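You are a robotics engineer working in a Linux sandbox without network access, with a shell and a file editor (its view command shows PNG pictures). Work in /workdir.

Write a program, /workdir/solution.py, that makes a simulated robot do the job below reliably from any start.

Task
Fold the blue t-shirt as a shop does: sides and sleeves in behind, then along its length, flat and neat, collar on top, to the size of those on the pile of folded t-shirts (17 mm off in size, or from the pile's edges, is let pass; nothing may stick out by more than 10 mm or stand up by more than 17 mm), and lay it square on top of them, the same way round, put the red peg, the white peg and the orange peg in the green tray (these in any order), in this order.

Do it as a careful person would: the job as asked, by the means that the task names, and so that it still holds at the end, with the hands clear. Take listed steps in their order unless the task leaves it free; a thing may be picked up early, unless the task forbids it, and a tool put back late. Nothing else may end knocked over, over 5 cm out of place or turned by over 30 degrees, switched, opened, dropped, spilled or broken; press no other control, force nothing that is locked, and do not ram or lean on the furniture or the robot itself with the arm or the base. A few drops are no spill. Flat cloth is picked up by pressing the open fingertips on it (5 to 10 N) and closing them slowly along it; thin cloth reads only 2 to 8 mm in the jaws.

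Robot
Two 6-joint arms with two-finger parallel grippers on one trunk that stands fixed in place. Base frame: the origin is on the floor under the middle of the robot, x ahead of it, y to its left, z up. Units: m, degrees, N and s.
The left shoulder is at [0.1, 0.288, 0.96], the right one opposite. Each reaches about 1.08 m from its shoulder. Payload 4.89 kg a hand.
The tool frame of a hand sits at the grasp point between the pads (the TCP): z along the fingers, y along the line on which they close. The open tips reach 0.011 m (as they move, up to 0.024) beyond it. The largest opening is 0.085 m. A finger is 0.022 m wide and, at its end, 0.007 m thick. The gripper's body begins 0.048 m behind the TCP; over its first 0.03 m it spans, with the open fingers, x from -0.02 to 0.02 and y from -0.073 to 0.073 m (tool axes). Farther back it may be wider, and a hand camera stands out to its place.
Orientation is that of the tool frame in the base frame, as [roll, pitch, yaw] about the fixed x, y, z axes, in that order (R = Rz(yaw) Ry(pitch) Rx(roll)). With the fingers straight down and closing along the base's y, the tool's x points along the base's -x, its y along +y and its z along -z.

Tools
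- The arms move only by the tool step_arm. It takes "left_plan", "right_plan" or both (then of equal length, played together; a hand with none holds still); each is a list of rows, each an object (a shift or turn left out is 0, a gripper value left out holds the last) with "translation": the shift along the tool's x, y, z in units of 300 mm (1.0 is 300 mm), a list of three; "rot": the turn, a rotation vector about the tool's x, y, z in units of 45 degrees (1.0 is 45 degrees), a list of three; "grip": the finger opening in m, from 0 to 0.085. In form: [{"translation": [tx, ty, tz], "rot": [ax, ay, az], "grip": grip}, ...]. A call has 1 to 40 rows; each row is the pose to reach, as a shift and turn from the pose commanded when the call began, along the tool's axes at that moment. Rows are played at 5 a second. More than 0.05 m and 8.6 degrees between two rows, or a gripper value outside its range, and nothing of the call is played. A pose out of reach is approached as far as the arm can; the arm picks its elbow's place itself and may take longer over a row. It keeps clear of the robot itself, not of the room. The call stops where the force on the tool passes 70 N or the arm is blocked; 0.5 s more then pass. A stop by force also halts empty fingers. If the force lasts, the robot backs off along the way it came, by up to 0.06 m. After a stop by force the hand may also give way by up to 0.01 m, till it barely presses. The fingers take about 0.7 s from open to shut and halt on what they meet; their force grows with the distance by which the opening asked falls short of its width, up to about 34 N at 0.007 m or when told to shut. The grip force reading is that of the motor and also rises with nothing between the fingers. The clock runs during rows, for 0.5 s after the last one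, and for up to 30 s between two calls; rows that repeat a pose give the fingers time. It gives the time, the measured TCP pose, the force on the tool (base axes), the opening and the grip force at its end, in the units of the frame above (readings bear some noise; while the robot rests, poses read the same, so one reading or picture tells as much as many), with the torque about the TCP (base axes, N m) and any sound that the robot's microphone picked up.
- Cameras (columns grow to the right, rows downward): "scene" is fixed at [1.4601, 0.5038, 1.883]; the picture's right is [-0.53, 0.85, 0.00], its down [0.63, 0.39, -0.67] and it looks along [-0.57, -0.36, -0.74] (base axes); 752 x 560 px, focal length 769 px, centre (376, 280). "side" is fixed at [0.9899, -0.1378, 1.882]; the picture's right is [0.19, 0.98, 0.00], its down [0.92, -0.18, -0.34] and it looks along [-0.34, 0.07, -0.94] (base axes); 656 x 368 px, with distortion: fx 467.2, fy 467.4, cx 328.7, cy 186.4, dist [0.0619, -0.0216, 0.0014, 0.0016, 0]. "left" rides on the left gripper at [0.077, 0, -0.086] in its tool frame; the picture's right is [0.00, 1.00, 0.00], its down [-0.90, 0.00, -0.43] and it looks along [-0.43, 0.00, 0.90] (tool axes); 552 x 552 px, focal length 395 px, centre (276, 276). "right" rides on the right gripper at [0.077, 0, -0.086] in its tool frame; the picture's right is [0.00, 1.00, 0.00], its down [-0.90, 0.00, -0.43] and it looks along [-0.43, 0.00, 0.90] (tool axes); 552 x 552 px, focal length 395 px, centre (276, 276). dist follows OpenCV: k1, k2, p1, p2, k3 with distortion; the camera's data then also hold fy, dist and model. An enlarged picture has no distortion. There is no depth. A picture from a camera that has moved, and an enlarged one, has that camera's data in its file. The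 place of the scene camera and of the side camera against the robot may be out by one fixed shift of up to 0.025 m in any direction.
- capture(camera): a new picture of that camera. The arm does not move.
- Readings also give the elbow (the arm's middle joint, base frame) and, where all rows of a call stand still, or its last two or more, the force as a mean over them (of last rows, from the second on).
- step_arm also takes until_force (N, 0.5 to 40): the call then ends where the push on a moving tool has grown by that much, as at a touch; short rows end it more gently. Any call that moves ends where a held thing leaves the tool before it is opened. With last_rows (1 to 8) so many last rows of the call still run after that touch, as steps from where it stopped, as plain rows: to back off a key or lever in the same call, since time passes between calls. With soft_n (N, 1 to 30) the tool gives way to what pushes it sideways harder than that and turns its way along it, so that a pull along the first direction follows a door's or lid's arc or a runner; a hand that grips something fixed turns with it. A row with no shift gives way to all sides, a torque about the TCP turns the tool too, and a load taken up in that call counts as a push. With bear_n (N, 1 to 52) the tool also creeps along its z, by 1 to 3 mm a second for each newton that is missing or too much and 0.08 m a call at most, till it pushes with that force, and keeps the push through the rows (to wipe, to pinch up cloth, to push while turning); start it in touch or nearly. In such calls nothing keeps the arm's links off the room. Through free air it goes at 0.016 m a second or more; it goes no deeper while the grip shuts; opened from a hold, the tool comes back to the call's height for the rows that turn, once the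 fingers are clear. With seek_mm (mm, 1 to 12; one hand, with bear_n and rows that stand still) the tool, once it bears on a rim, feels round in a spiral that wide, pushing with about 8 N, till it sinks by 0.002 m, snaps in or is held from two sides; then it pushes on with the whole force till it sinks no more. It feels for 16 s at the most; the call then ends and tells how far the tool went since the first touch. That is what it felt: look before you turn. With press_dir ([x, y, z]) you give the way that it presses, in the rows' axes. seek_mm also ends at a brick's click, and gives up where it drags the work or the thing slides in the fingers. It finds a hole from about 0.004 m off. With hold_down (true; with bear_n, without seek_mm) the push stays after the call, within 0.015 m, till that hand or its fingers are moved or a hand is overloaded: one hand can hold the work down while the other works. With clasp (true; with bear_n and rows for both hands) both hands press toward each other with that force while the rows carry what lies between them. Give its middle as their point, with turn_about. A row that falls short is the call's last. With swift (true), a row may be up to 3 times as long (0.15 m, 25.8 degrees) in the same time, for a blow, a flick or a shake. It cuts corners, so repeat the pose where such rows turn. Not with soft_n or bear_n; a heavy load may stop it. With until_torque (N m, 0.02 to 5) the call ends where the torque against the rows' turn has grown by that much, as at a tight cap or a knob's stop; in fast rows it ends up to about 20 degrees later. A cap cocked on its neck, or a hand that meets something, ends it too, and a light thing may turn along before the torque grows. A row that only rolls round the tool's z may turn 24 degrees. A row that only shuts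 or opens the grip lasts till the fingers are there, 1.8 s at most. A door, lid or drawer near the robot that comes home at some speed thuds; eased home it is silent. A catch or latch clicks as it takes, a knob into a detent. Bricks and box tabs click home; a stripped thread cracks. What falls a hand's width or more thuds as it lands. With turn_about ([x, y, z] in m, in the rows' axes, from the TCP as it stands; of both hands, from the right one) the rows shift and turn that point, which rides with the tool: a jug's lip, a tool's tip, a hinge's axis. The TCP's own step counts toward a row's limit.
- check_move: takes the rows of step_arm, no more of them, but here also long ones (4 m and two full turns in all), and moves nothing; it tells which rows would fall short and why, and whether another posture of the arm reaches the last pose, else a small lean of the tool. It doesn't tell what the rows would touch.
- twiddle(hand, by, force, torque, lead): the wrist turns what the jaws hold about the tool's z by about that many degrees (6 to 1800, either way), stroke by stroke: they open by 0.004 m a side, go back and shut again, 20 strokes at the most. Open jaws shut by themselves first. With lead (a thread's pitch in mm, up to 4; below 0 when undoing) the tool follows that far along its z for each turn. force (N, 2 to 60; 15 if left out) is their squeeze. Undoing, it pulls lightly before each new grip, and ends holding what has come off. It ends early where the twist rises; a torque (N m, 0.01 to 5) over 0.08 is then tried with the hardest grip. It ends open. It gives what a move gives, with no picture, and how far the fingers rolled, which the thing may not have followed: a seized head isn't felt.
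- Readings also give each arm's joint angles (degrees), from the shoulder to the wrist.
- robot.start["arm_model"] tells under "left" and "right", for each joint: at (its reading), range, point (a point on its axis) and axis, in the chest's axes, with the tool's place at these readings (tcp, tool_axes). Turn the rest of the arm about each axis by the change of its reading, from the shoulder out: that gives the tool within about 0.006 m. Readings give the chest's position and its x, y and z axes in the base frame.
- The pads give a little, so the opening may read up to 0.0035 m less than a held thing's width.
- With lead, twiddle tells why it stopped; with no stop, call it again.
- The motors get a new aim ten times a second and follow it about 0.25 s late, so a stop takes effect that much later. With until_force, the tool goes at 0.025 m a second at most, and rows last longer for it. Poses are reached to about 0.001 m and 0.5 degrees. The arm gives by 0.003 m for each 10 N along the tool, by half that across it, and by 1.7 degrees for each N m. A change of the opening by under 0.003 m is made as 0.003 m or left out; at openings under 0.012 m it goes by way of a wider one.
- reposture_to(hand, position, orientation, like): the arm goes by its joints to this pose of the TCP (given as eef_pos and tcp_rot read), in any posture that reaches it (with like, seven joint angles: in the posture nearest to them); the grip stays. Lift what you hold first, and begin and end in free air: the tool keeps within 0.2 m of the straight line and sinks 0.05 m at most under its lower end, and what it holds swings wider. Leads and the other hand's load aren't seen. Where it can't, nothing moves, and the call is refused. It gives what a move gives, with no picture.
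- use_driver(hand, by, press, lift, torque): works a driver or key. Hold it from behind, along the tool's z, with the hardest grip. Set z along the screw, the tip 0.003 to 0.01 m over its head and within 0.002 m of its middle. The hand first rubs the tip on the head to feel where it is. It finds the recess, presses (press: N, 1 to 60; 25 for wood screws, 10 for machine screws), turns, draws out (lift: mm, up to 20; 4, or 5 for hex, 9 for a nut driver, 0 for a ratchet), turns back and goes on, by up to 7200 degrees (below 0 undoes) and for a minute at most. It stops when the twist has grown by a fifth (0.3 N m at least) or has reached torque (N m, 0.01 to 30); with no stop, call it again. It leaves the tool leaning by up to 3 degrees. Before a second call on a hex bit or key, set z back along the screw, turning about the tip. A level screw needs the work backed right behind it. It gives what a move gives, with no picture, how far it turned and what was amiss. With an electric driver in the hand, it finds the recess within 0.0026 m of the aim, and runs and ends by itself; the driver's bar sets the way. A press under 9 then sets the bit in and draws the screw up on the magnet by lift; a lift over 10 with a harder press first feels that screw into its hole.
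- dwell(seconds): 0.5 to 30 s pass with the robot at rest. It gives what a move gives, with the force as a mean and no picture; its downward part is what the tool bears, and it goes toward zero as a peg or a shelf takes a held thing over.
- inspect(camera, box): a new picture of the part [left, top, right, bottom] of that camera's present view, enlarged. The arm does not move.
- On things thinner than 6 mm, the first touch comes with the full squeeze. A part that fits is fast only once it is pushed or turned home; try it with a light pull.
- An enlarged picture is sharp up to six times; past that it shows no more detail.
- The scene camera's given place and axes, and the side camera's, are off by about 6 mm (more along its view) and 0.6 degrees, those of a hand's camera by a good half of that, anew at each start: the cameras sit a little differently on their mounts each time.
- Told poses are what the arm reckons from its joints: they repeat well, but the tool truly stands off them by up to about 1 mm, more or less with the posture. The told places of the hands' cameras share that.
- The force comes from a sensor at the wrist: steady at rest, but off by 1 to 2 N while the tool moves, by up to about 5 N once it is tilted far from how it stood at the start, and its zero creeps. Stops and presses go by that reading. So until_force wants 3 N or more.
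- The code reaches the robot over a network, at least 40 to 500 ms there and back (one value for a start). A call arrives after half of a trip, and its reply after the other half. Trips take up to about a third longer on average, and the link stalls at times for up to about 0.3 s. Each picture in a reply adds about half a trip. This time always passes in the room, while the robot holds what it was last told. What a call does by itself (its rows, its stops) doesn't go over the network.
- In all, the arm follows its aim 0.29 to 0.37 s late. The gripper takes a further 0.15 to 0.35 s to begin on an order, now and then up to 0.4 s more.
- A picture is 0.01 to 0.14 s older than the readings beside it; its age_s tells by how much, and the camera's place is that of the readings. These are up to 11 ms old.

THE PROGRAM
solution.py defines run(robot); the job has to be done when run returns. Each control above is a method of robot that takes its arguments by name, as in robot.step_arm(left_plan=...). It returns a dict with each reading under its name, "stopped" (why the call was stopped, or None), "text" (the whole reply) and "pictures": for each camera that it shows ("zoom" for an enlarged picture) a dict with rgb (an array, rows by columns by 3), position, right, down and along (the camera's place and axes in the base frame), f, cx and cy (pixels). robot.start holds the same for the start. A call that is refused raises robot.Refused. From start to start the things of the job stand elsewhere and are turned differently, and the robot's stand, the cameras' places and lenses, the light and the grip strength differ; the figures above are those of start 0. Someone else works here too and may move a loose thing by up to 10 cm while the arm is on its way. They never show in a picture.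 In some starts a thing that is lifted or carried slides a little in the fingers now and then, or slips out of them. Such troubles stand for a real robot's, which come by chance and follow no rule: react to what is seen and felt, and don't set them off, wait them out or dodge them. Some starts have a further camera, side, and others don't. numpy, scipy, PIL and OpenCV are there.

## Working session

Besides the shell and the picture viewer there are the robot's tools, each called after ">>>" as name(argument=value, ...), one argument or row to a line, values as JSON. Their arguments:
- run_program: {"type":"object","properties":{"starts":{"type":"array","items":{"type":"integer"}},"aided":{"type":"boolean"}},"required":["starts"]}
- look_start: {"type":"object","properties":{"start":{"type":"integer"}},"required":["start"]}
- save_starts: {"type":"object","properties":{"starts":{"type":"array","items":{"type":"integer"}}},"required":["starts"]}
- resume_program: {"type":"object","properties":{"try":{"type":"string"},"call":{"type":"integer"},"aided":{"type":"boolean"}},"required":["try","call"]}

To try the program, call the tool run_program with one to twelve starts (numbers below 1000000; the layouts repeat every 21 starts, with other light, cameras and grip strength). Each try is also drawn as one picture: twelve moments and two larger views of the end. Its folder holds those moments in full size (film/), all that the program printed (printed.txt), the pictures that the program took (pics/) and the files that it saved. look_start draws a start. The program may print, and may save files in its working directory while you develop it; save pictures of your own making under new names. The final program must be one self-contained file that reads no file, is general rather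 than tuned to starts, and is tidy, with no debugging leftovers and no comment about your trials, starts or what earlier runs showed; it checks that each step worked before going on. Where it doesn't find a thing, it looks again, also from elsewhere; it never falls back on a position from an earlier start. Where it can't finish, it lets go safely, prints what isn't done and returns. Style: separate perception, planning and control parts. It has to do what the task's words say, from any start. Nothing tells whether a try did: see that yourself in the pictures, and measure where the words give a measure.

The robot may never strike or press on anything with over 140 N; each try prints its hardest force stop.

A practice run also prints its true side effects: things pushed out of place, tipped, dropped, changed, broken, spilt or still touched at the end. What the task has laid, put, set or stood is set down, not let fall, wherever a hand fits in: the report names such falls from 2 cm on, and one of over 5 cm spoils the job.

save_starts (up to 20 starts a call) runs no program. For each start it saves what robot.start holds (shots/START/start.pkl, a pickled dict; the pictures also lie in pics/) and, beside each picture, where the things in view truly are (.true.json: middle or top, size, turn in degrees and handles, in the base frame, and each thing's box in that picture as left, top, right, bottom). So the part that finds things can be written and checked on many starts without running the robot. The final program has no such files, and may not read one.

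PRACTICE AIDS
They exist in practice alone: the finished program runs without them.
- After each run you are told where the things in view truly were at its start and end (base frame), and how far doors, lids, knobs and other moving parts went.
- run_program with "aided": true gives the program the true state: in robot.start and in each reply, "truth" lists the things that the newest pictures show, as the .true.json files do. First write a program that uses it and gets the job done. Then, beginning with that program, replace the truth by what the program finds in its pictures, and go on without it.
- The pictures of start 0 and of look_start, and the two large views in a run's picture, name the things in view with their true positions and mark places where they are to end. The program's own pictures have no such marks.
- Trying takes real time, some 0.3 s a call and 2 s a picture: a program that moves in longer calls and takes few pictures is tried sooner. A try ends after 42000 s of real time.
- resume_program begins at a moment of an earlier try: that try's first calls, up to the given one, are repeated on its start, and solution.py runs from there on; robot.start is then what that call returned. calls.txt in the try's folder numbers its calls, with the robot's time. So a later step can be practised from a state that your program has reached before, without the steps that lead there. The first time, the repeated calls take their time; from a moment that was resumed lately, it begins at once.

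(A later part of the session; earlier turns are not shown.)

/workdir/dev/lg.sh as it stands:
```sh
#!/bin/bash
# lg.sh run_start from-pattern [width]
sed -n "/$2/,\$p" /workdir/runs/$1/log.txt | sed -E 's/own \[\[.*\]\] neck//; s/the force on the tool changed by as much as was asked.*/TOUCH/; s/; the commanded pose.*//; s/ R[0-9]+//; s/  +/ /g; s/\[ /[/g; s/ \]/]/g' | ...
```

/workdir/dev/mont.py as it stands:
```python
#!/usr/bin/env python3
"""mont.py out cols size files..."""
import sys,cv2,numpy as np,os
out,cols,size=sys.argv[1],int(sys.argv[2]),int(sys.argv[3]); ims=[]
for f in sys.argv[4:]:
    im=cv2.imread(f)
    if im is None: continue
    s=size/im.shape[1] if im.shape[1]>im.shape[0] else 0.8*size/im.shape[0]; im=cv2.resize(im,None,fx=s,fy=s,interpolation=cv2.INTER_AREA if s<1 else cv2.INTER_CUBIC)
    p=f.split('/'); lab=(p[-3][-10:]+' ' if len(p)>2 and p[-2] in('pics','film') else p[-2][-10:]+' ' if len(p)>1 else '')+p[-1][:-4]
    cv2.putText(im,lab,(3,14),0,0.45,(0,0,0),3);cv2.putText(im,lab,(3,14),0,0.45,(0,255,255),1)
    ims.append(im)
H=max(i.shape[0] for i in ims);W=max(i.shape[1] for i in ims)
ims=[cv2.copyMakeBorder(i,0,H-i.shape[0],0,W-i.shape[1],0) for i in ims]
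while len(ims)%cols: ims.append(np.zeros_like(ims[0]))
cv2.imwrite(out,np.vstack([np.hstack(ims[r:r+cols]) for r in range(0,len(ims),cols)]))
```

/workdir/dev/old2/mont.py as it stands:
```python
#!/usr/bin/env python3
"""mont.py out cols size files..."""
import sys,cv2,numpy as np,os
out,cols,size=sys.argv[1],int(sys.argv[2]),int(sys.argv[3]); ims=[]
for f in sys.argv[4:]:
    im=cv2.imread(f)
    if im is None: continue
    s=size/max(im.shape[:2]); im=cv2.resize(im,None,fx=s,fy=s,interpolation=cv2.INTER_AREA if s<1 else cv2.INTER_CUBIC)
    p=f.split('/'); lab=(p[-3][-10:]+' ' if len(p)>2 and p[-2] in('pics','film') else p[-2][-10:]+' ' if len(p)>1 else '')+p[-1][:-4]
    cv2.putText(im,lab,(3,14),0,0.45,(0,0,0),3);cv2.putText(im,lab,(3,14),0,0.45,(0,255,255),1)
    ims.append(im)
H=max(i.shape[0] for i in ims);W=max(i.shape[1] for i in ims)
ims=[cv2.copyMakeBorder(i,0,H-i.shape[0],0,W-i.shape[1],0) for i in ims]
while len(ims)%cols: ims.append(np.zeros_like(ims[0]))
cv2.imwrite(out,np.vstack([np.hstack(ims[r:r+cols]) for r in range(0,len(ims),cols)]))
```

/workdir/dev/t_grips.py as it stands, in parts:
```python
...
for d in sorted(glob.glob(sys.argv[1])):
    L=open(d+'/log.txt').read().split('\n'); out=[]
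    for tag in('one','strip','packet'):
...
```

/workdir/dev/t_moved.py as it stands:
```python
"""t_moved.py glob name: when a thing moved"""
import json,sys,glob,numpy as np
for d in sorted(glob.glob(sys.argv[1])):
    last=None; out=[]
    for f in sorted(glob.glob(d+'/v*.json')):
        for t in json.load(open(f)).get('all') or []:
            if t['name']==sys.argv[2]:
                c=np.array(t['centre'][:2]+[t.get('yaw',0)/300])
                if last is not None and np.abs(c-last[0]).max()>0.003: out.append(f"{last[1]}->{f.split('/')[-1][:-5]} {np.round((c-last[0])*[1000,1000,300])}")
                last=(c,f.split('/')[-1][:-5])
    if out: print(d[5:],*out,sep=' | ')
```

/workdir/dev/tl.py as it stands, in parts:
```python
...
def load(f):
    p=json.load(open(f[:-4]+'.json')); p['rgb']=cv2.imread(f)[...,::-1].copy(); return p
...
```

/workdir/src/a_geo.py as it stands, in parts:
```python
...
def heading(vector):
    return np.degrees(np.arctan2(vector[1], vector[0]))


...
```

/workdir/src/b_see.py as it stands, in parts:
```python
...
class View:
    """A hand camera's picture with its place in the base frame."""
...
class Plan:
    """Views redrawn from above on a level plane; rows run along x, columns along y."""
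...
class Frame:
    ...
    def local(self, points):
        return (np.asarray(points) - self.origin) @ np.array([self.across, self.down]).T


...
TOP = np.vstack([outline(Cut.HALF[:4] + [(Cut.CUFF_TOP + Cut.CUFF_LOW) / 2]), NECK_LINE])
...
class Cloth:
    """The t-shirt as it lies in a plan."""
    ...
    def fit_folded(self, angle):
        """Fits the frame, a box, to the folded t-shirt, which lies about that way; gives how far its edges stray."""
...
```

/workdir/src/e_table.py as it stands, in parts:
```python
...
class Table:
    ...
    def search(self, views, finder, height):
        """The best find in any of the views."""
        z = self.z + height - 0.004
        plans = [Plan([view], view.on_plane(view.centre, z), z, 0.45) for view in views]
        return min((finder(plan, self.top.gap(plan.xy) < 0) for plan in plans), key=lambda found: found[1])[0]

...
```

```bash
cd /workdir && grep -H -E "TROUBLE|NOT DONE" runs/0{17,19,28}_*/log.txt | sed -E 's#runs/##; s#/log.txt##' | cut -c1-120; echo; grep -H -B1 -E "left the tool" runs/0{16,17,19,28}_*/log.txt | grep "left the tool" | sed -E 's#runs/##; s#/log.txt##; s/R[0-9]+//; s/F\[[^]]*\]//g' | cut -c1-170
```

```text
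017_start0:TROUBLE the lowest tip of the t-shirt was not caught
017_start1:TROUBLE the orange peg was not found
017_start10:TROUBLE the t-shirt is not in the fingers
017_start11:TROUBLE the t-shirt was not found
017_start13:TROUBLE the lowest tip of the t-shirt was not caught
017_start16:TROUBLE the lowest tip of the t-shirt was not caught
017_start17:TROUBLE an arm was stopped on its way: None
017_start2:TROUBLE the lowest tip of the t-shirt was not caught
017_start4:TROUBLE the orange peg was not found
017_start6:TROUBLE the orange peg was not found
017_start7:TROUBLE the white peg was not found
017_start9:TROUBLE the lowest tip of the t-shirt was not caught
019_start21:TROUBLE the lowest tip of the t-shirt was not caught
019_start21:NOT DONE folding the t-shirt onto the pile the t-shirt could not be folded
019_start21:NOT DONE putting the orange peg in the tray the orange peg was not found
019_start23:TROUBLE the t-shirt slipped out of the fingers
019_start23:NOT DONE folding the t-shirt onto the pile the t-shirt could not be folded
019_start25:NOT DONE folding the t-shirt onto the pile the t-shirt is not folded to size
019_start27:NOT DONE folding the t-shirt onto the pile the t-shirt could not be folded
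019_start29:NOT DONE folding the t-shirt onto the pile the t-shirt does not lie square on the pile
019_start30:NOT DONE folding the t-shirt onto the pile the t-shirt could not be folded
019_start31:NOT DONE folding the t-shirt onto the pile the t-shirt is not folded to size
019_start31:NOT DONE putting the pile back the pile could not be pushed back
019_start32:TROUBLE the t-shirt slipped out of the fingers
019_start32:TROUBLE the t-shirt slipped out of the fingers
019_start32:TROUBLE the lowest tip of the t-shirt was not caught
019_start32:TROUBLE a part of the t-shirt lies out of reach
019_start32:TROUBLE a part of the t-shirt lies out of reach
019_start32:NOT DONE folding the t-shirt onto the pile the t-shirt could not be folded
019_start32:NOT DONE putting the pile back the pile could not be pushed back
019_start34:NOT DONE folding the t-shirt onto the pile the t-shirt could not be folded
019_start37:TROUBLE the t-shirt was not pinched
019_start37:TROUBLE the t-shirt was not pinched
019_start37:TROUBLE the t-shirt was not pinched
019_start37:TROUBLE the t-shirt was not pinched
019_start37:NOT DONE folding the t-shirt onto the pile the t-shirt could not be folded
019_start39:NOT DONE folding the t-shirt onto the pile the t-shirt does not lie as expected
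028_start51:NOT DONE folding the t-shirt onto the pile the t-shirt does not lie square on the pile
028_start53:NOT DONE folding the t-shirt onto the pile the t-shirt does not lie square on the pile
028_start54:NOT DONE putting the red peg in the tray the red peg could not be moved
028_start55:TROUBLE the t-shirt is not folded to size
028_start55:NOT DONE folding the t-shirt onto the pile the t-shirt could not be folded
028_start56:NOT DONE folding the t-shirt onto the pile the t-shirt could not be folded
028_start59:TROUBLE the first side is not folded straight
028_start61:NOT DONE folding the t-shirt onto the pile the t-shirt does not lie square on the pile

016_start0:#77 t163+1.2 1r  | r [ 0.77  -0.151  0.796] [8 0 0]  w0.0851 stopped in row 1 (right hand): the held thing left the tool; the commanded pose is now the measure
016_start16:#57 t108+0.9 1r  | r [ 0.726 -0.15   0.796] [-38   0   0]  w0.0848 stopped in row 1 (right hand): the held thing left the tool; the commanded pose is now the 
017_start1:#22 t34+1.8 20r  | r [ 0.682 -0.223  0.79 ] [-7  0  0]  w0.0116 stopped in row 6 (right hand): the held thing left the tool; the commanded pose is now the meas
017_start6:#22 t42+2.1 20r  | r [ 0.647 -0.154  0.79 ] [89  0  0]  w0.0125 stopped in row 6 (right hand): the held thing left the tool; the commanded pose is now the meas
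017_start7:#34 t60+2.0 23r  | r [ 0.707 -0.035  0.792] [8 0 0]  w0.0116 stopped in row 6 (right hand): the held thing left the tool; the commanded pose is now the measure
019_start23:#237 t463+1.3 11r  | l [0.83  0.289 1.189] [90 30  0]  w0.0 | r [ 0.831 -0.068  1.19 ] [-90  30   0]  w0.0036 stopped in row 3 (left hand): the held thing lef
019_start29:#187 t399+1.1 3r  | r [ 0.703 -0.2    0.806] [42 -1  0]  w0.0851 stopped in row 3 (right hand): the held thing left the tool; the commanded pose is now the me
019_start31:#145 t277+1.1 3r  | r [ 0.707 -0.17   0.804] [58  0  0]  w0.0852 stopped in row 3 (right hand): the held thing left the tool; the commanded pose is now the me
019_start39:#145 t294+1.0 3r  | r [ 0.711 -0.166  0.807] [31  0  0]  w0.0853 stopped in row 3 (right hand): the held thing left the tool; the commanded pose is now the me
028_start42:#191 t378+1.1 3r  | r [ 0.747 -0.202  0.805] [52  0  0]  w0.0851 stopped in row 3 (right hand): the held thing left the tool; the commanded pose is now the me
028_start43:#21 t34+1.9 10r  | r [ 0.659 -0.253  0.77 ] [-4  0  0]  w0.0116 stopped in row 7 (right hand): the held thing left the tool; the commanded pose is now the mea
028_start45:#155 t330+1.2 3r  | r [ 0.749 -0.198  0.806] [29  0  0]  w0.0852 stopped in row 3 (right hand): the held thing left the tool; the commanded pose is now the me
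028_start46:#187 t413+1.3 3r  | r [0.709 0.033 0.806] [47  0  0]  w0.0851 stopped in row 3 (right hand): the held thing left the tool; the commanded pose is now the measu
028_start47:#198 t368+1.1 2r  | r [ 0.699 -0.198  0.767] [38  1  0]  w0.0856 stopped in row 2 (right hand): the held thing left the tool; the commanded pose is now the me
028_start51:#179 t345+1.1 3r  | r [ 0.7   -0.201  0.805] [55  0  0]  w0.0852 stopped in row 3 (right hand): the held thing left the tool; the commanded pose is now the me
028_start51:#303 t586+1.7 13r  | r [ 0.661 -0.141  0.793] [-26   0   0]  w0.0108 stopped in row 5 (right hand): the held thing left the tool; the commanded pose is now th
028_start51:#313 t604+2.1 11r  | r [ 0.668 -0.308  0.791] [-57   0   1]  w0.0115 stopped in row 7 (right hand): the held thing left the tool; the commanded pose is now th
028_start53:#194 t429+1.4 3r  | r [ 0.75  -0.024  0.805] [37  0  0]  w0.085 stopped in row 3 (right hand): the held thing left the tool; the commanded pose is now the mea
028_start54:#323 t711+2.7 13r  | r [ 0.684 -0.662  0.792] [-60   0   0]  w0.0108 stopped in row 10 (right hand): the held thing left the tool; the commanded pose is now t
028_start55:#448 t830+1.8 13r  | r [ 0.652 -0.556  0.792] [-31   0   0]  w0.0104 stopped in row 6 (right hand): the held thing left the tool; the commanded pose is now th
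028_start56:#21 t40+3.2 10r  | r [ 0.648 -0.391  0.77 ] [0 0 0]  w0.0116 stopped in row 10 (right hand): the held thing left the tool; the commanded pose is now the measu
028_start59:#335 t615+1.5 13r  | r [ 0.657 -0.161  0.792] [-30   0   0]  w0.0116 stopped in row 6 (right hand): the held thing left the tool; the commanded pose is now th
028_start59:#361 t655+3.2 12r  | l [ 0.658 -0.001  0.77 ] [0 0 0]  w0.0124 stopped in row 12 (left hand): the held thing left the tool; the commanded pose is now the meas
028_start61:#178 t335+1.1 3r  | r [ 0.691 -0.199  0.807] [39 -1  0]  w0.0851 stopped in row 3 (right hand): the held thing left the tool; the commanded pose is now the me
```

```bash
cd /workdir && for n in "wicker basket" "folded red t-shirt" ; do echo $n; python dev/t_moved.py "runs/028_*" "$n" | cut -c1-420; done; cat runs/028_start54/printed.txt
```

```text
wicker basket
028_start42 | v068_the_basket->v076_the_basket [233.  64.   7.] | v246_the_basket->v254_the_basket [-231.  -67.   -5.]
028_start43 | v080_the_basket->v088_the_basket [225. 118. -17.] | v236_the_basket->v244_the_basket [-218. -122.   17.]
028_start45 | v050_the_basket->v058_the_basket [212.  -7.   7.] | v203_the_basket->v211_the_basket [-218.    3.   -6.]
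028_start47 | v069_the_red_peg->v082_the_basket [  36. -160.   45.] | v087_the_basket->v095_the_basket [228. 304. -44.] | v243_the_basket->v251_the_basket [-227. -272.   45.]
028_start51 | v072_the_basket->v080_the_basket [233.  53.   6.] | v221_the_basket->v229_the_basket [-228.  -55.   -7.]
028_start54 | v039_the_red_peg->v048_the_red_peg [  26. -191.   53.] | v052_the_basket->v060_the_basket [215. 336. -51.] | v306_the_basket->v314_the_basket [-219. -301.   53.]
028_start55 | v078_the_basket->v086_the_basket [240. 133.   4.] | v406_the_basket->v414_the_basket [-238. -137.   -3.]
028_start56 | v071_the_basket->v079_the_basket [221. 117.   0.] | v364_the_basket->v372_the_basket [-217. -122.    0.]
028_start59 | v061_the_basket->v069_the_basket [242.  11.  -9.] | v280_the_basket->v288_the_basket [-242.  -13.    8.]
028_start61 | v077_the_basket->v085_the_basket [229. 114.  -5.] | v221_the_basket->v229_the_basket [-229. -110.    5.]
folded red t-shirt
028_start42 | v187_the_pile->v193_the_pile [-268.  227.  100.] | v193_the_pile->v199_the_pile [-9. -2.  2.] | v222_the_pile->v229_the_pile [163. -61. -45.] | v229_the_pile->v236_the_pile [  50. -146.  -37.] | v236_the_pile->v243_the_pile [ 60. -11. -20.]
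028_start43 | v188_the_pile->v195_the_pile [-230.  415.   68.] | v218_the_pile->v226_the_pile [ 222. -262. -102.] | v226_the_pile->v233_the_pile [  19. -155.   32.]
028_start45 | v151_the_pile->v157_the_pile [-219.  204.   53.] | v157_the_pile->v163_the_pile [-11.   1.   2.] | v186_the_pile->v193_the_pile [155. -50. -41.] | v193_the_pile->v200_the_pile [  69. -155.  -12.]
028_start46 | v040_the_pile->v046_the_pile [   0. -175.    0.] | v183_the_pile->v189_the_pile [-232.  278.   69.] | v189_the_pile->v195_the_pile [-10.  -4.   1.] | v218_the_pile->v225_the_pile [235. -95. -65.]
028_start47 | v194_the_pile->v201_the_pile [-229.  409.   97.] | v225_the_pile->v233_the_pile [ 236. -249.  -90.] | v233_the_pile->v240_the_pile [  -4. -165.   -7.]
028_start51 | v175_the_pile->v181_the_pile [-213.  215.  104.] | v204_the_pile->v211_the_pile [172. -62. -36.] | v211_the_pile->v218_the_pile [  35. -154.  -61.]
028_start53 | v019_the_pile->v025_the_pile [   0. -122.   -1.] | v190_the_pile->v196_the_pile [-211.  283.   58.] | v219_the_pile->v226_the_pile [ 205. -163.  -56.]
028_start54 | v258_the_pile->v265_the_pile [-198.  405.   82.] | v288_the_pile->v296_the_pile [ 208. -253.  -89.] | v296_the_pile->v303_the_pile [  -7. -144.    8.]
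028_start59 | v234_the_pile->v240_the_pile [-292.  330.   87.] | v263_the_pile->v270_the_pile [ 252. -182.  -80.] | v270_the_pile->v277_the_pile [  42. -139.   -5.]
028_start61 | v173_the_pile->v180_the_pile [-237.  502.  111.] | v203_the_pile->v211_the_pile [ 251. -335.  -88.] | v211_the_pile->v218_the_pile [ -14. -167.  -20.]
Not done: putting the red peg in the tray; the red peg could not be moved.
```

```bash
cd /workdir && dev/lg.sh 028_start54 "^#37 " 170 | head -22;  dev/lg.sh 028_start47 "^#62 " 170 | head -28; python - <<'E'
import json
for f in ['028_start54/v039_the_red_peg','028_start54/v011_the_basket','028_start54/v052_the_basket','028_start47/v069_the_red_peg','028_start47/v082_the_basket']:
    d=json.load(open('/workdir/runs/'+f+'.json')); print(f,[(t['name'],t.get('centre'),t.get('yaw')) for t in d['all'] if 'peg' in t['name'] or 'basket' in t['name']])
E
python dev/mont.py tmp/a.png 4 480 runs/028_start54/v011*.png runs/028_start54/v039*.png runs/028_start54/v048*.png runs/028_start54/v052*.png runs/028_start47/v011*.png runs/028_start47/v069*.png runs/028_start47/v078*.png runs/028_start47/v082*.png
```

```text
#37 PIC right the_white_peg
 found white peg [0.646 -0.444] 0.0
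#38 t75+3.1 8r | r [0.751 0.19 0.919] [1 2 14] F[0.8 0.4 0.6] w0.0851 
#39 PIC right the_red_peg
 found red peg [0.74 0.233] 19.3
#40 t78+2.8 3r | r [0.742 0.232 0.785] [19 11 4] F[0.6 -0.8 0.3] w0.0405 
#41 t80+2.4 2r | r [0.742 0.232 0.75] [19 11 4] F[0.4 -0.2 0.] w0.0405 
#42 t86+6.0 1r | r [0.742 0.232 0.75] [19 11 4] F[0.9 -0.3 0.4] w0.0152 
#43 t91+4.3 17r | r [0.648 -0.494 0.772] [0 12 0] F[0.5 -1.1 -0.3] w0.0152 
#44 t93+2.2 2r | r [0.648 -0.494 0.749] [0 12 0] F[0.6 -0.7 -0.2] w0.0147 stopped in row 2 (right hand): TOUCH
#45 t95+1.6 1r | r [0.648 -0.494 0.749] [0 12 0] F[0.7 -0.7 0.4] w0.0248 
#46 t96+1.6 3r | r [0.647 -0.494 0.799] [0 12 0] F[0.4 -0.5 -0.1] w0.0248 
#47 t98+2.2 3r | r [0.702 -0.494 0.913] [0 -12 0] F[0.9 0.8 0.] w0.0851 
#48 PIC right the_red_peg
 found red peg [0.647 -0.495] 0.0
#49 t102+3.9 7r | l [0.79 0.119 1.19] [-1 8 -9] F[-0.1 -0.4 1.3] w0.0851 
#50 PIC left state [0.866, -0.169, 0.764] top 0.83
#51 t105+2.8 2r | l [0.844 0.095 1.104] [-1 8 -9] F[-1. 0. 0.] w0.0851 
#52 PIC left the_basket
 found basket [0.908 -0.118] 52
#53 t109+3.7 5r | l [0.757 -0.124 0.843] [52 12 15] F[-0.2 0.8 1.1] w0.0504 
#54 t112+3.0 3r | l [0.757 -0.124 0.792] [52 12 15] F[0.1 0. 0.7] w0.0504 
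#62 t93+3.3 13r | r [0.643 -0.447 0.77] [0 0 0] F[-0.1 0.9 0.1] w0.0148 
#63 t95+1.9 2r | r [0.643 -0.447 0.745] [0 0 0] F[-0.2 0.5 1.4] w0.0148 stopped in row 2 (right hand): TOUCH
#64 t96+1.5 1r | r [0.643 -0.447 0.745] [0 0 0] F[0.1 0.7 0.5] w0.0252 
#65 t97+1.2 3r | r [0.643 -0.447 0.795] [0 0 0] F[0. 0.2 0.2] w0.0252 
#66 t99+1.7 2r | r [0.696 -0.447 0.913] [0 -12 0] F[0.1 0. 0.5] w0.0848 
#67 PIC right the_white_peg
 found white peg [0.642 -0.452] 0.0
#68 t102+3.3 8r | r [0.707 0.214 0.918] [1 -2 10] F[0. -0.1 -0.2] w0.0848 
#69 PIC right the_red_peg
 found red peg [0.686 0.241] 30.6
#70 t104+1.6 3r | r [0.684 0.241 0.783] [31 10 6] F[0. -0.4 -0.3] w0.04 
#71 t106+2.1 2r | r [0.684 0.241 0.749] [31 10 6] F[0.3 -0.3 0.6] w0.04 
#72 t107+1.3 1r | r [0.684 0.241 0.749] [31 10 6] F[0.2 -0.3 0.4] w0.0148 
#73 t111+4.0 17r | r [0.641 -0.501 0.772] [0 12 0] F[-0.3 0.4 0.4] w0.0152 
#74 t113+2.0 2r | r [0.642 -0.501 0.749] [0 12 0] F[-0.1 -0.2 0.8] w0.0152 stopped in row 2 (right hand): TOUCH
#75 t114+1.2 1r | r [0.642 -0.501 0.749] [0 12 0] F[-0.3 -0.2 0.5] w0.0252 
#76 t116+1.3 3r | r [0.642 -0.501 0.799] [0 12 0] F[-0.1 -0.3 -0.5] w0.0252 
#77 t118+2.7 3r | r [0.696 -0.502 0.912] [0 -12 0] F[0.2 0.6 0.3] w0.0852 
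#78 PIC right the_red_peg
 found red peg [0.645 -0.506] 0.0
#79 t122+3.0 6r | l [0.782 0.124 1.194] [-1 6 -8] F[0.5 -0.7 -0.6] w0.0852 
#80 PIC left state [0.848, -0.12, 0.765] top 0.828
#81 t124+2.0 2r | l [0.831 0.102 1.105] [-1 6 -8] F[0.2 -0.7 -0.7] w0.0852 
#82 PIC left the_basket
 found basket [0.907 -0.066] 44
#83 t126+2.0 4r | l [0.756 -0.05 0.842] [44 13 13] F[1. -0.1 0.4] w0.0504 
#84 t128+2.6 3r | l [0.757 -0.051 0.813] [44 14 13] F[0.3 0.5 3.2] w0.0504 stopped in row 3 (left hand): TOUCH
#85 t129+1.2 3r | l [0.756 -0.05 0.872] [44 14 13] F[0.9 0. 0.4] w0.0504 
028_start54/v039_the_red_peg [('red peg', [0.742, 0.236, 0.748], 20.0), ('peg dish', None, -90.0), ('white peg', [0.65, -0.443, 0.748], -180.0), ('orange peg', [0.65, -0.392, 0.748], 0.0), ('wicker basket', [0.897, 0.05, 0.775], -2.0)]
028_start54/v011_the_basket [('red peg', [0.742, 0.236, 0.748], 20.0), ('peg dish', None, -90.0), ('white peg', [0.683, 0.124, 0.748], -101.0), ('orange peg', [0.784, -0.164, 0.748], 38.0), ('wicker basket', [0.897, 0.05, 0.775], -2.0)]
028_start54/v052_the_basket [('red peg', [0.65, -0.493, 0.748], 0.0), ('peg dish', None, -90.0), ('white peg', [0.65, -0.443, 0.748], -180.0), ('orange peg', [0.65, -0.392, 0.748], 0.0), ('wicker basket', [0.923, -0.141, 0.775], 51.0)]
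028_start47/v069_the_red_peg [('red peg', [0.692, 0.246, 0.748], 32.0), ('peg dish', None, -90.0), ('white peg', [0.649, -0.447, 0.748], 0.0), ('orange peg', [0.648, -0.392, 0.748], -180.0), ('wicker basket', [0.873, 0.061, 0.775], -1.0)]
028_start47/v082_the_basket [('red peg', [0.651, -0.502, 0.748], 0.0), ('peg dish', None, -90.0), ('white peg', [0.649, -0.447, 0.748], 0.0), ('orange peg', [0.648, -0.392, 0.748], -180.0), ('wicker basket', [0.909, -0.099, 0.775], 44.0)]
```

View /workdir/tmp/a.png

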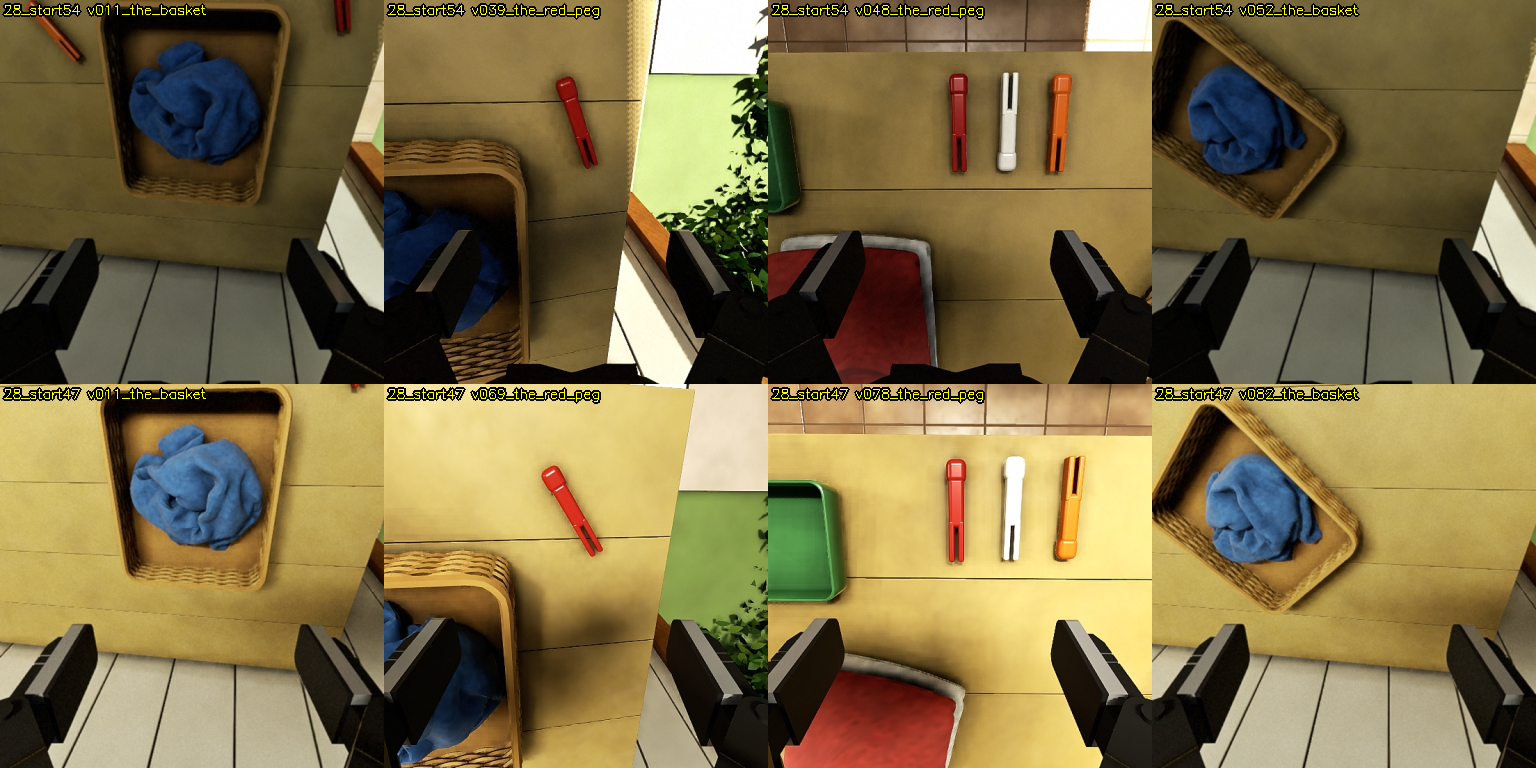

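```bash
cd /workdir
cat dev/t_pack.py; cat > dev/t_stick.py <<'E'
"""t_stick.py files: stick-out of packets"""
exec(open('/workdir/dev/tl.py').read())
def log(*a): pass
def one(f):
    p=load(f); v=View(p,np.array(p.get('gains',1.0))); t=p['truth']; c=np.array(t['centre'][:2])
    h=0.056 if f.endswith('_pile.png') else 0.008 if 'strip' in f else 0.014
    plan=Plan([v],c,0.74+h,0.3,0.0015); cl=Cloth(plan,True)
    try: s=cl.fit_folded(heading(c-t['neck'][:2]))
    except Trouble: return f+' trouble'
    b=cl.frame; loc=b.local(cl.points)
    return f"{f[9:]:32s} size {1000*b.size} stray {1000*s:.0f} out across {1000*(loc[:,0].max()-b.size[0]/2):.0f} {1000*(-loc[:,0].min()-b.size[0]/2):.0f} down {1000*(loc[:,1].max()-b.size[1]/2):.0f} {1000*(-loc[:,1].min()-b.size[1]/2):.0f}"
np.set_printoptions(precision=0)
from multiprocessing import Pool
print(*Pool(2).map(one,sys.argv[1:]),sep='\n')
E
files=""; for s in 42 43 45 46 47 51 53 54 55 59 61; do for t in strip front packet; do files="$files $(ls runs/028_start$s/v*_$t.png 2>/dev/null| tail -1)"; done; files="$files $(ls runs/028_start$s/v???_pile.png 2>/dev/null)"; done; python dev/t_stick.py $files
```

```text
"""t_pack.py angle height files: box fit of folded states"""
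exec(open('/workdir/dev/tl.py').read())
def log(*a): print(*a)
ims=[]
for f in sys.argv[3:]:
    p=load(f); v=View(p,np.array(p.get('gains',1.0))); t=p.get('truth'); z=0.74+float(sys.argv[2]); c=np.array(t['centre'][:2])
    plan=Plan([v],c,z,0.24 if 'strip' in f else 0.17,0.0012); cl=Cloth(plan,True)
    ang=heading(c-np.array(t['neck'][:2])) if sys.argv[1]=='n' else float(sys.argv[1])
    print(f,t.get('size'),t['centre']); s=cl.fit_folded(ang); b=cl.frame; C=b.corners()
    ims.append(show(plan,[(np.vstack([np.linspace(C[k],C[k-1],40) for k in range(4)]),(255,255,255))],f'{f[5:16]} {s:.3f}'))
    if 'pile' in f:
        b=find_stack(plan,True,ang)[0]; print('  stack',b.origin,b.angle,[(x['centre'],x['yaw']) for x in p['all'] if x['name'].startswith('folded')])
tile('/workdir/tmp/a.png',ims,5)
start42/v150_strip.png           size [175. 440.] stray 7 out across 2 7 down 4 4
start42/v161_front.png           size [177. 232.] stray 5 out across 1 3 down 1 6
start42/v201_packet.png          size [179. 231.] stray 5 out across 2 2 down 1 5
start42/v217_pile.png            size [180. 228.] stray 4 out across 4 4 down 2 5
start43/v145_strip.png           size [177. 428.] stray 5 out across 3 6 down 1 4
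start43/v154_front.png           size [177. 222.] stray 3 out across 2 1 down 2 6
start43/v197_packet.png          size [178. 228.] stray 4 out across 2 2 down 1 6
start43/v213_pile.png            size [182. 221.] stray 4 out across 3 5 down 1 7
start45/v123_strip.png           size [179. 426.] stray 6 out across 6 1 down 1 3
start45/v133_front.png           size [190. 236.] stray 5 out across 6 3 down 3 7
start45/v165_packet.png          size [178. 228.] stray 7 out across 7 3 down 3 9
start45/v181_pile.png            size [188. 234.] stray 6 out across 5 4 down 3 8
start46/v148_strip.png           size [174. 431.] stray 4 out across 3 1 down 5 6
start46/v157_front.png           size [179. 220.] stray 11 out across 3 13 down 4 13
start46/v197_packet.png          size [181. 221.] stray 11 out across 3 12 down 3 12
start46/v213_pile.png            size [180. 225.] stray 10 out across 3 10 down 0 6
start47/v173_strip.png           size [168. 441.] stray 5 out across 2 3 down 5 4
start47/v182_front.png           size [169. 220.] stray 6 out across 4 2 down 4 8
start47/v203_packet.png          size [166. 231.] stray 7 out across 2 2 down 0 8
start47/v220_pile.png            size [172. 235.] stray 2 out across 2 3 down 2 5
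start51/v147_strip.png           size [174. 434.] stray 5 out across 5 4 down 6 7
start51/v157_front.png           size [174. 221.] stray 2 out across 3 2 down 3 6
start51/v183_packet.png          size [178. 225.] stray 3 out across 2 2 down 1 5
start51/v199_pile.png            size [180. 217.] stray 7 out across 5 8 down 1 6
start53/v160_strip.png           size [172. 431.] stray 6 out across 5 4 down 7 4
start53/v170_front.png           size [180. 224.] stray 5 out across 2 2 down 1 10
start53/v198_packet.png          size [178. 222.] stray 3 out across 3 1 down 1 8
start53/v214_pile.png            size [182. 221.] stray 6 out across 5 6 down 4 5
start54/v227_strip.png           size [176. 427.] stray 6 out across 6 3 down 1 4
start54/v238_front.png           size [179. 231.] stray 3 out across 3 0 down 3 9
start54/v267_packet.png          size [183. 235.] stray 4 out across 3 2 down 3 6
start54/v283_pile.png            size [183. 237.] stray 5 out across 4 5 down 2 4
start55/v295_strip.png           size [175. 428.] stray 8 out across 7 4 down 5 3
start55/v307_front.png           size [210. 216.] stray 17 out across 18 12 down 15 10
start59/v199_strip.png           size [182. 418.] stray 11 out across 12 4 down 5 8
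start59/v210_front.png           size [183. 241.] stray 3 out across 3 2 down 3 7
start59/v242_packet.png          size [180. 239.] stray 5 out across 5 2 down 3 8
start59/v258_pile.png            size [183. 238.] stray 6 out across 3 5 down 2 7
start61/v144_strip.png           size [173. 436.] stray 6 out across 5 4 down 1 3
start61/v153_front.png           size [173. 228.] stray 2 out across 6 0 down 1 6
start61/v182_packet.png          size [168. 218.] stray 2 out across 5 1 down 3 3
start61/v198_pile.png            size [176. 223.] stray 6 out across 8 5 down 2 6
```

```bash
cd /workdir && for s in 42 43 45 46 47 51 53 54 59 61; do echo $s $(grep -E "^   (relief|pat)|ZOOM on" runs/028_start$s/log.txt | sed -E 's/#[0-9]+ ZOOM on.*/ON/; s/relief//; s/0\.0//g; s/ +/ /g'); done; grep -c "PIC.*hang " runs/028_*/log.txt | tr '\n' ' '; grep -h "lowest None" runs/028_*/log.txt | wc -l;  grep -h "lowest" runs/028_*/log.txt | wc -l; grep -h dhang runs/028_*/log.txt | wc -l; grep -H "SHORT\|pinch off" runs/028_*/log.txt | cut -c1-220
```

```text
42 [25 3 36 41 42] pat [-69 73] [24 29 33 35 36] ON [18 25 29 32 33]
43 [2 28 36 41 41] pat [-69 76] [2 28 35 39 39] pat [-25 -17] [19 26 32 36 36] ON [16 23 3 32 32]
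45 [12 18 25 27 29] ON [24 29 35 37 37]
46 [2 28 36 39 39] pat [-66 33] [22 28 35 37 38] ON [21 27 34 38 38]
47 [25 3 35 37 58] ON [24 32 35 37 37]
51 [22 28 33 37 37] ON [18 23 29 34 34]
53 [16 23 28 36 36] pat [-67 71] [15 21 26 29 3 ] ON [19 24 3 36 36]
54 [16 22 28 33 33] pat [-69 07] [16 22 28 31 32] ON [1 16 24 28 28]
59 [13 23 3 32 32] ON [17 26 32 36 37]
61 [14 23 31 34 43] pat [-05 27] [14 23 28 31 31] ON [24 31 36 38 38]
runs/028_start42/log.txt:10 runs/028_start43/log.txt:7 runs/028_start45/log.txt:9 runs/028_start46/log.txt:12 runs/028_start47/log.txt:7 runs/028_start51/log.txt:12 runs/028_start53/log.txt:14 runs/028_start54/log.txt:20 runs/028_start55/log.txt:40 runs/028_start56/log.txt:36 runs/028_start59/log.txt:15 runs/028_start61/log.txt:11 0
62
30
```

```bash
cd /workdir && cat > dev/t_slip.py <<'E'
import re,sys,glob
for d in sorted(glob.glob(sys.argv[1])):
    L=open(d+'/log.txt').read().split('\n')
    for i,l in enumerate(L):
        if 'left the tool' in l and re.search(r'w0\.01',l):
            a=re.search(r'[lr] (\[[^]]*\] \[[^]]*\])',L[i-1]); b=re.search(r'[lr] (\[[^]]*\] \[[^]]*\])',l)
            nxt=[x for x in L[i:i+14] if 'found' in x and 'peg' in x]
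            print(d[5:],a and a.group(1),'->',b.group(1),re.search(r'row \d+',l).group(0),nxt[:1])
E
python dev/t_slip.py "runs/0[12][789]_*" | sed -E 's/  +/ /g'
```

```text
017_start1 [0.682 0.004 0.79 ] [-10 0 0] -> [ 0.682 -0.223 0.79 ] [-7 0 0] row 6 ['TROUBLE the orange peg was not found']
017_start6 [0.637 0.063 0.79 ] [118 0 0] -> [ 0.647 -0.154 0.79 ] [89 0 0] row 6 ['TROUBLE the orange peg was not found']
017_start7 [0.702 0.193 0.793] [10 0 0] -> [ 0.707 -0.035 0.792] [8 0 0] row 6 ['TROUBLE the white peg was not found']
018_start0 [ 0.824 -0.016 0.739] [0 0 0] -> [ 0.689 -0.017 0.749] [ 0 25 0] row 1 []
018_start0 [ 0.708 -0.002 0.746] [0 0 0] -> [ 0.705 -0.351 0.791] [-58 0 0] row 10 [' found white peg [ 0.706 -0.251] -41.1']
018_start11 [0.717 0.471 0.746] [-80 2 -12] -> [0.719 0.274 0.792] [-83 1 -12] row 6 [' found orange peg [0.714 0.372] -81.5']
018_start18 [0.643 0.56 0.747] [0 0 0] -> [0.654 0.024 0.767] [0 0 0] row 13 [' found orange peg [0.658 0.165] 15.3']
018_start8 [0.667 0.098 0.745] [-14 0 0] -> [ 0.653 -0.267 0.769] [-5 0 0] row 10 [' found white peg [ 0.66 -0.139] -21.3']
018_start9 [0.663 0.113 0.745] [91 0 0] -> [ 0.646 -0.375 0.769] [1 0 0] row 12 [' found orange peg [ 0.657 -0.26 ] 27.6']
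028_start43 [0.666 0.009 0.745] [-11 0 0] -> [ 0.659 -0.253 0.77 ] [-4 0 0] row 7 [' found orange peg [ 0.662 -0.171] -12.3']
028_start51 [ 0.657 -0.002 0.746] [0 0 0] -> [ 0.661 -0.141 0.793] [-26 0 0] row 5 [' found orange peg [ 0.66 -0.064] -12.5']
028_start51 [ 0.66 -0.064 0.746] [-12 0 0] -> [ 0.668 -0.308 0.791] [-57 0 1] row 7 [' found orange peg [ 0.654 -0.236] -71.6']
028_start54 [ 0.647 -0.495 0.745] [0 0 0] -> [ 0.684 -0.662 0.792] [-60 0 0] row 10 [' found red peg [ 0.637 -0.648] -10.2']
028_start55 [ 0.651 -0.443 0.746] [-2 0 0] -> [ 0.652 -0.556 0.792] [-31 0 0] row 6 [' found white peg [ 0.655 -0.497] -38.7']
028_start56 [ 0.742 -0.119 0.746] [74 0 0] -> [ 0.648 -0.391 0.77 ] [0 0 0] row 10 [' found orange peg [ 0.652 -0.399] 4.5']
028_start59 [ 0.659 -0. 0.746] [0 0 0] -> [ 0.657 -0.161 0.792] [-30 0 0] row 6 [' found white peg [ 0.66 -0.091] -18.4']
028_start59 [0.648 0.511 0.745] [0 0 0] -> [ 0.658 -0.001 0.77 ] [0 0 0] row 12 [' found orange peg [0.664 0.039] 0.0']
```

```bash
cd /workdir && cp -r src dev/src28 2>/dev/null; wc -l src/*.py; cat build.sh; cat src/a_geo.py
```

```text
  147 src/a_geo.py
  484 src/b_see.py
  233 src/c_plan.py
  119 src/d_arm.py
  271 src/e_table.py
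  423 src/f_shirt.py
   22 src/g_run.py
 1699 total
#!/bin/bash
# build.sh [dev/xN.py ...]
cd /workdir; cat src/*.py dev/z_dev.py "$@" > solution.py; python -m py_compile solution.py
"""Folds a t-shirt onto a pile of folded ones and puts three pegs into a tray."""
import heapq
import itertools

import cv2
import numpy as np
from scipy import ndimage, optimize
from scipy.spatial.transform import Rotation


class Trouble(Exception):
    """A step did not work."""


# ---------------------------------------------------------------------------
# Geometry and arm model
#
# A pose is [x, y, z, yaw, lean_x, lean_y], placed at the ends of the pads.  At
# yaw 0 and no lean the fingers point down and close along y, with the camera
# towards the robot.  The lean is the level direction in which the fingers are
# swung, times the angle.
# ---------------------------------------------------------------------------

HANDS = ("left", "right")
OTHER = {"left": "right", "right": "left"}
SIDE = {"left": 1, "right": -1}
SHOULDER = {hand: np.array([0.06, 0.42 * SIDE[hand], 0.96]) for hand in HANDS}
PAD_END = 0.02
WRIST_OFFSET, WRIST_LINK, TOOL_LENGTH, ARM_LENGTH = 0.134, 0.1, 0.242 + PAD_END, 0.812
CAMERA_PLACE = np.array([0.077, 0.0, -0.086 - PAD_END])
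SIGHT_PITCH = 12
DOWN = np.diag([-1.0, 1.0, -1.0])


def wrap(angle, period=360):
    return (angle + period / 2) % period - period / 2


def unit(angle):
    return np.array([np.cos(np.radians(angle)), np.sin(np.radians(angle))])


def heading(vector):
    return np.degrees(np.arctan2(vector[1], vector[0]))


def norm(vector):
    return float(np.linalg.norm(vector))


def turned(vector):
    """The rotation matrix of a rotation vector in degrees."""
    return cv2.Rodrigues(np.radians(np.asarray(vector, float)))[0]


def angle_between(first, second):
    return np.degrees(np.arccos(np.clip((np.sum(first * second) - 1) / 2, -1, 1)))


def pose(xy, z, yaw, lean=(0, 0)):
    return np.array([xy[0], xy[1], z, yaw, lean[0], lean[1]], float)


def shifted(q, xy=(0, 0), z=0.0):
    return q + pose(xy, z, 0)


def at_height(q, z):
    return pose(q, z, q[3], q[4:])


def axes(q):
    return turned([q[5], -q[4], 0]) @ turned([0, 0, q[3]]) @ DOWN


def tcp(q):
    return q[:3] - PAD_END * axes(q)[:, 2]


def pose_from_axes(place, matrix, yaw_near):
    fingers = matrix[:, 2]
    lean = np.degrees(np.arccos(np.clip(-fingers[2], -1, 1))) * unit(heading(fingers))
    upright = turned([-lean[1], lean[0], 0]) @ matrix @ DOWN
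    return pose(place, place[2], yaw_near + wrap(heading(upright[:, 0]) - yaw_near), lean)


def outward(hand, point):
    return heading(np.asarray(point[:2]) - SHOULDER[hand][:2])


def reachable(hand, q, margin=0.0):
    matrix = axes(q)
    wrist = q[:3] - TOOL_LENGTH * matrix[:, 2] - SHOULDER[hand]
    offset = -SIDE[hand] * WRIST_OFFSET
    pan = np.arctan2(wrist[1], wrist[0]) - np.arcsin(np.clip(offset / norm(wrist[:2]), -1, 1))
    normal = np.array([-np.sin(pan), np.cos(pan), 0])
    link = np.cross(matrix[:, 2], normal)
    bend = norm(link)
    link /= bend
    roll = np.degrees(np.arctan2(matrix[:, 1] @ link, -matrix[:, 0] @ link))
    stretch = norm(wrist - WRIST_LINK * link - offset * normal)
    return 0.25 < stretch < ARM_LENGTH - margin and abs(roll) < 172 and bend > 0.34


def within_reach(hand, q):
    """The pose, leant outward as far as the arm needs to get there, or else drawn in."""
    away = unit(outward(hand, q))
    needed = 70 * away - q[4:]

    def eased(share):
        return q + pose(-0.2 * max(share - 1, 0) * away, 0, 0, min(share, 1) * needed)

    if reachable(hand, q):
        return q
    low, high = 0.0, next((share for share in np.arange(0.1, 2, 0.1) if reachable(hand, eased(share))), 0.0)
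    for _ in range(5):
        middle = (low + high) / 2
        low, high = (low, middle) if reachable(hand, eased(middle)) else (middle, high)
    return eased(high)


def tip_length(opening):
    """How far the fingertips reach beyond the TCP."""
    return np.interp(opening, [0, 0.012, 0.025, 0.04, 0.055, 0.07, 0.085],
                     [0.0237, 0.0242, 0.0237, 0.0223, 0.0198, 0.0159, 0.0108])


def tips_at(xy, z, yaw, lean=(0, 0), opening=0.0):
    """The pose with the middle of the fingertips over xy and their lowest edge at z."""
    q = pose(xy, z, yaw, lean)
    matrix = axes(q)
    q[:3] -= (tip_length(opening) - PAD_END) * matrix[:, 2]
    q[2] += 0.011 * abs(matrix[2, 0]) + (opening / 2 + 0.007) * abs(matrix[2, 1])
    return q


def look_pose(hand, target, distance, yaw):
    """The pose from which the camera sees the target clear of the fingers, as steeply as the arm allows."""
    away = unit(outward(hand, target))
    for angle in range(0, 60, 2):
        swing = turned(angle * np.array([away[1], -away[0], 0]))
        matrix = swing @ axes(pose((0, 0), 0, yaw, -SIGHT_PITCH * unit(yaw)))
        place = np.asarray(target) + distance * swing[:, 2] - matrix @ CAMERA_PLACE
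        q = pose_from_axes(place, matrix, yaw)
        if reachable(hand, q, 0.01):
            break
    return q
```

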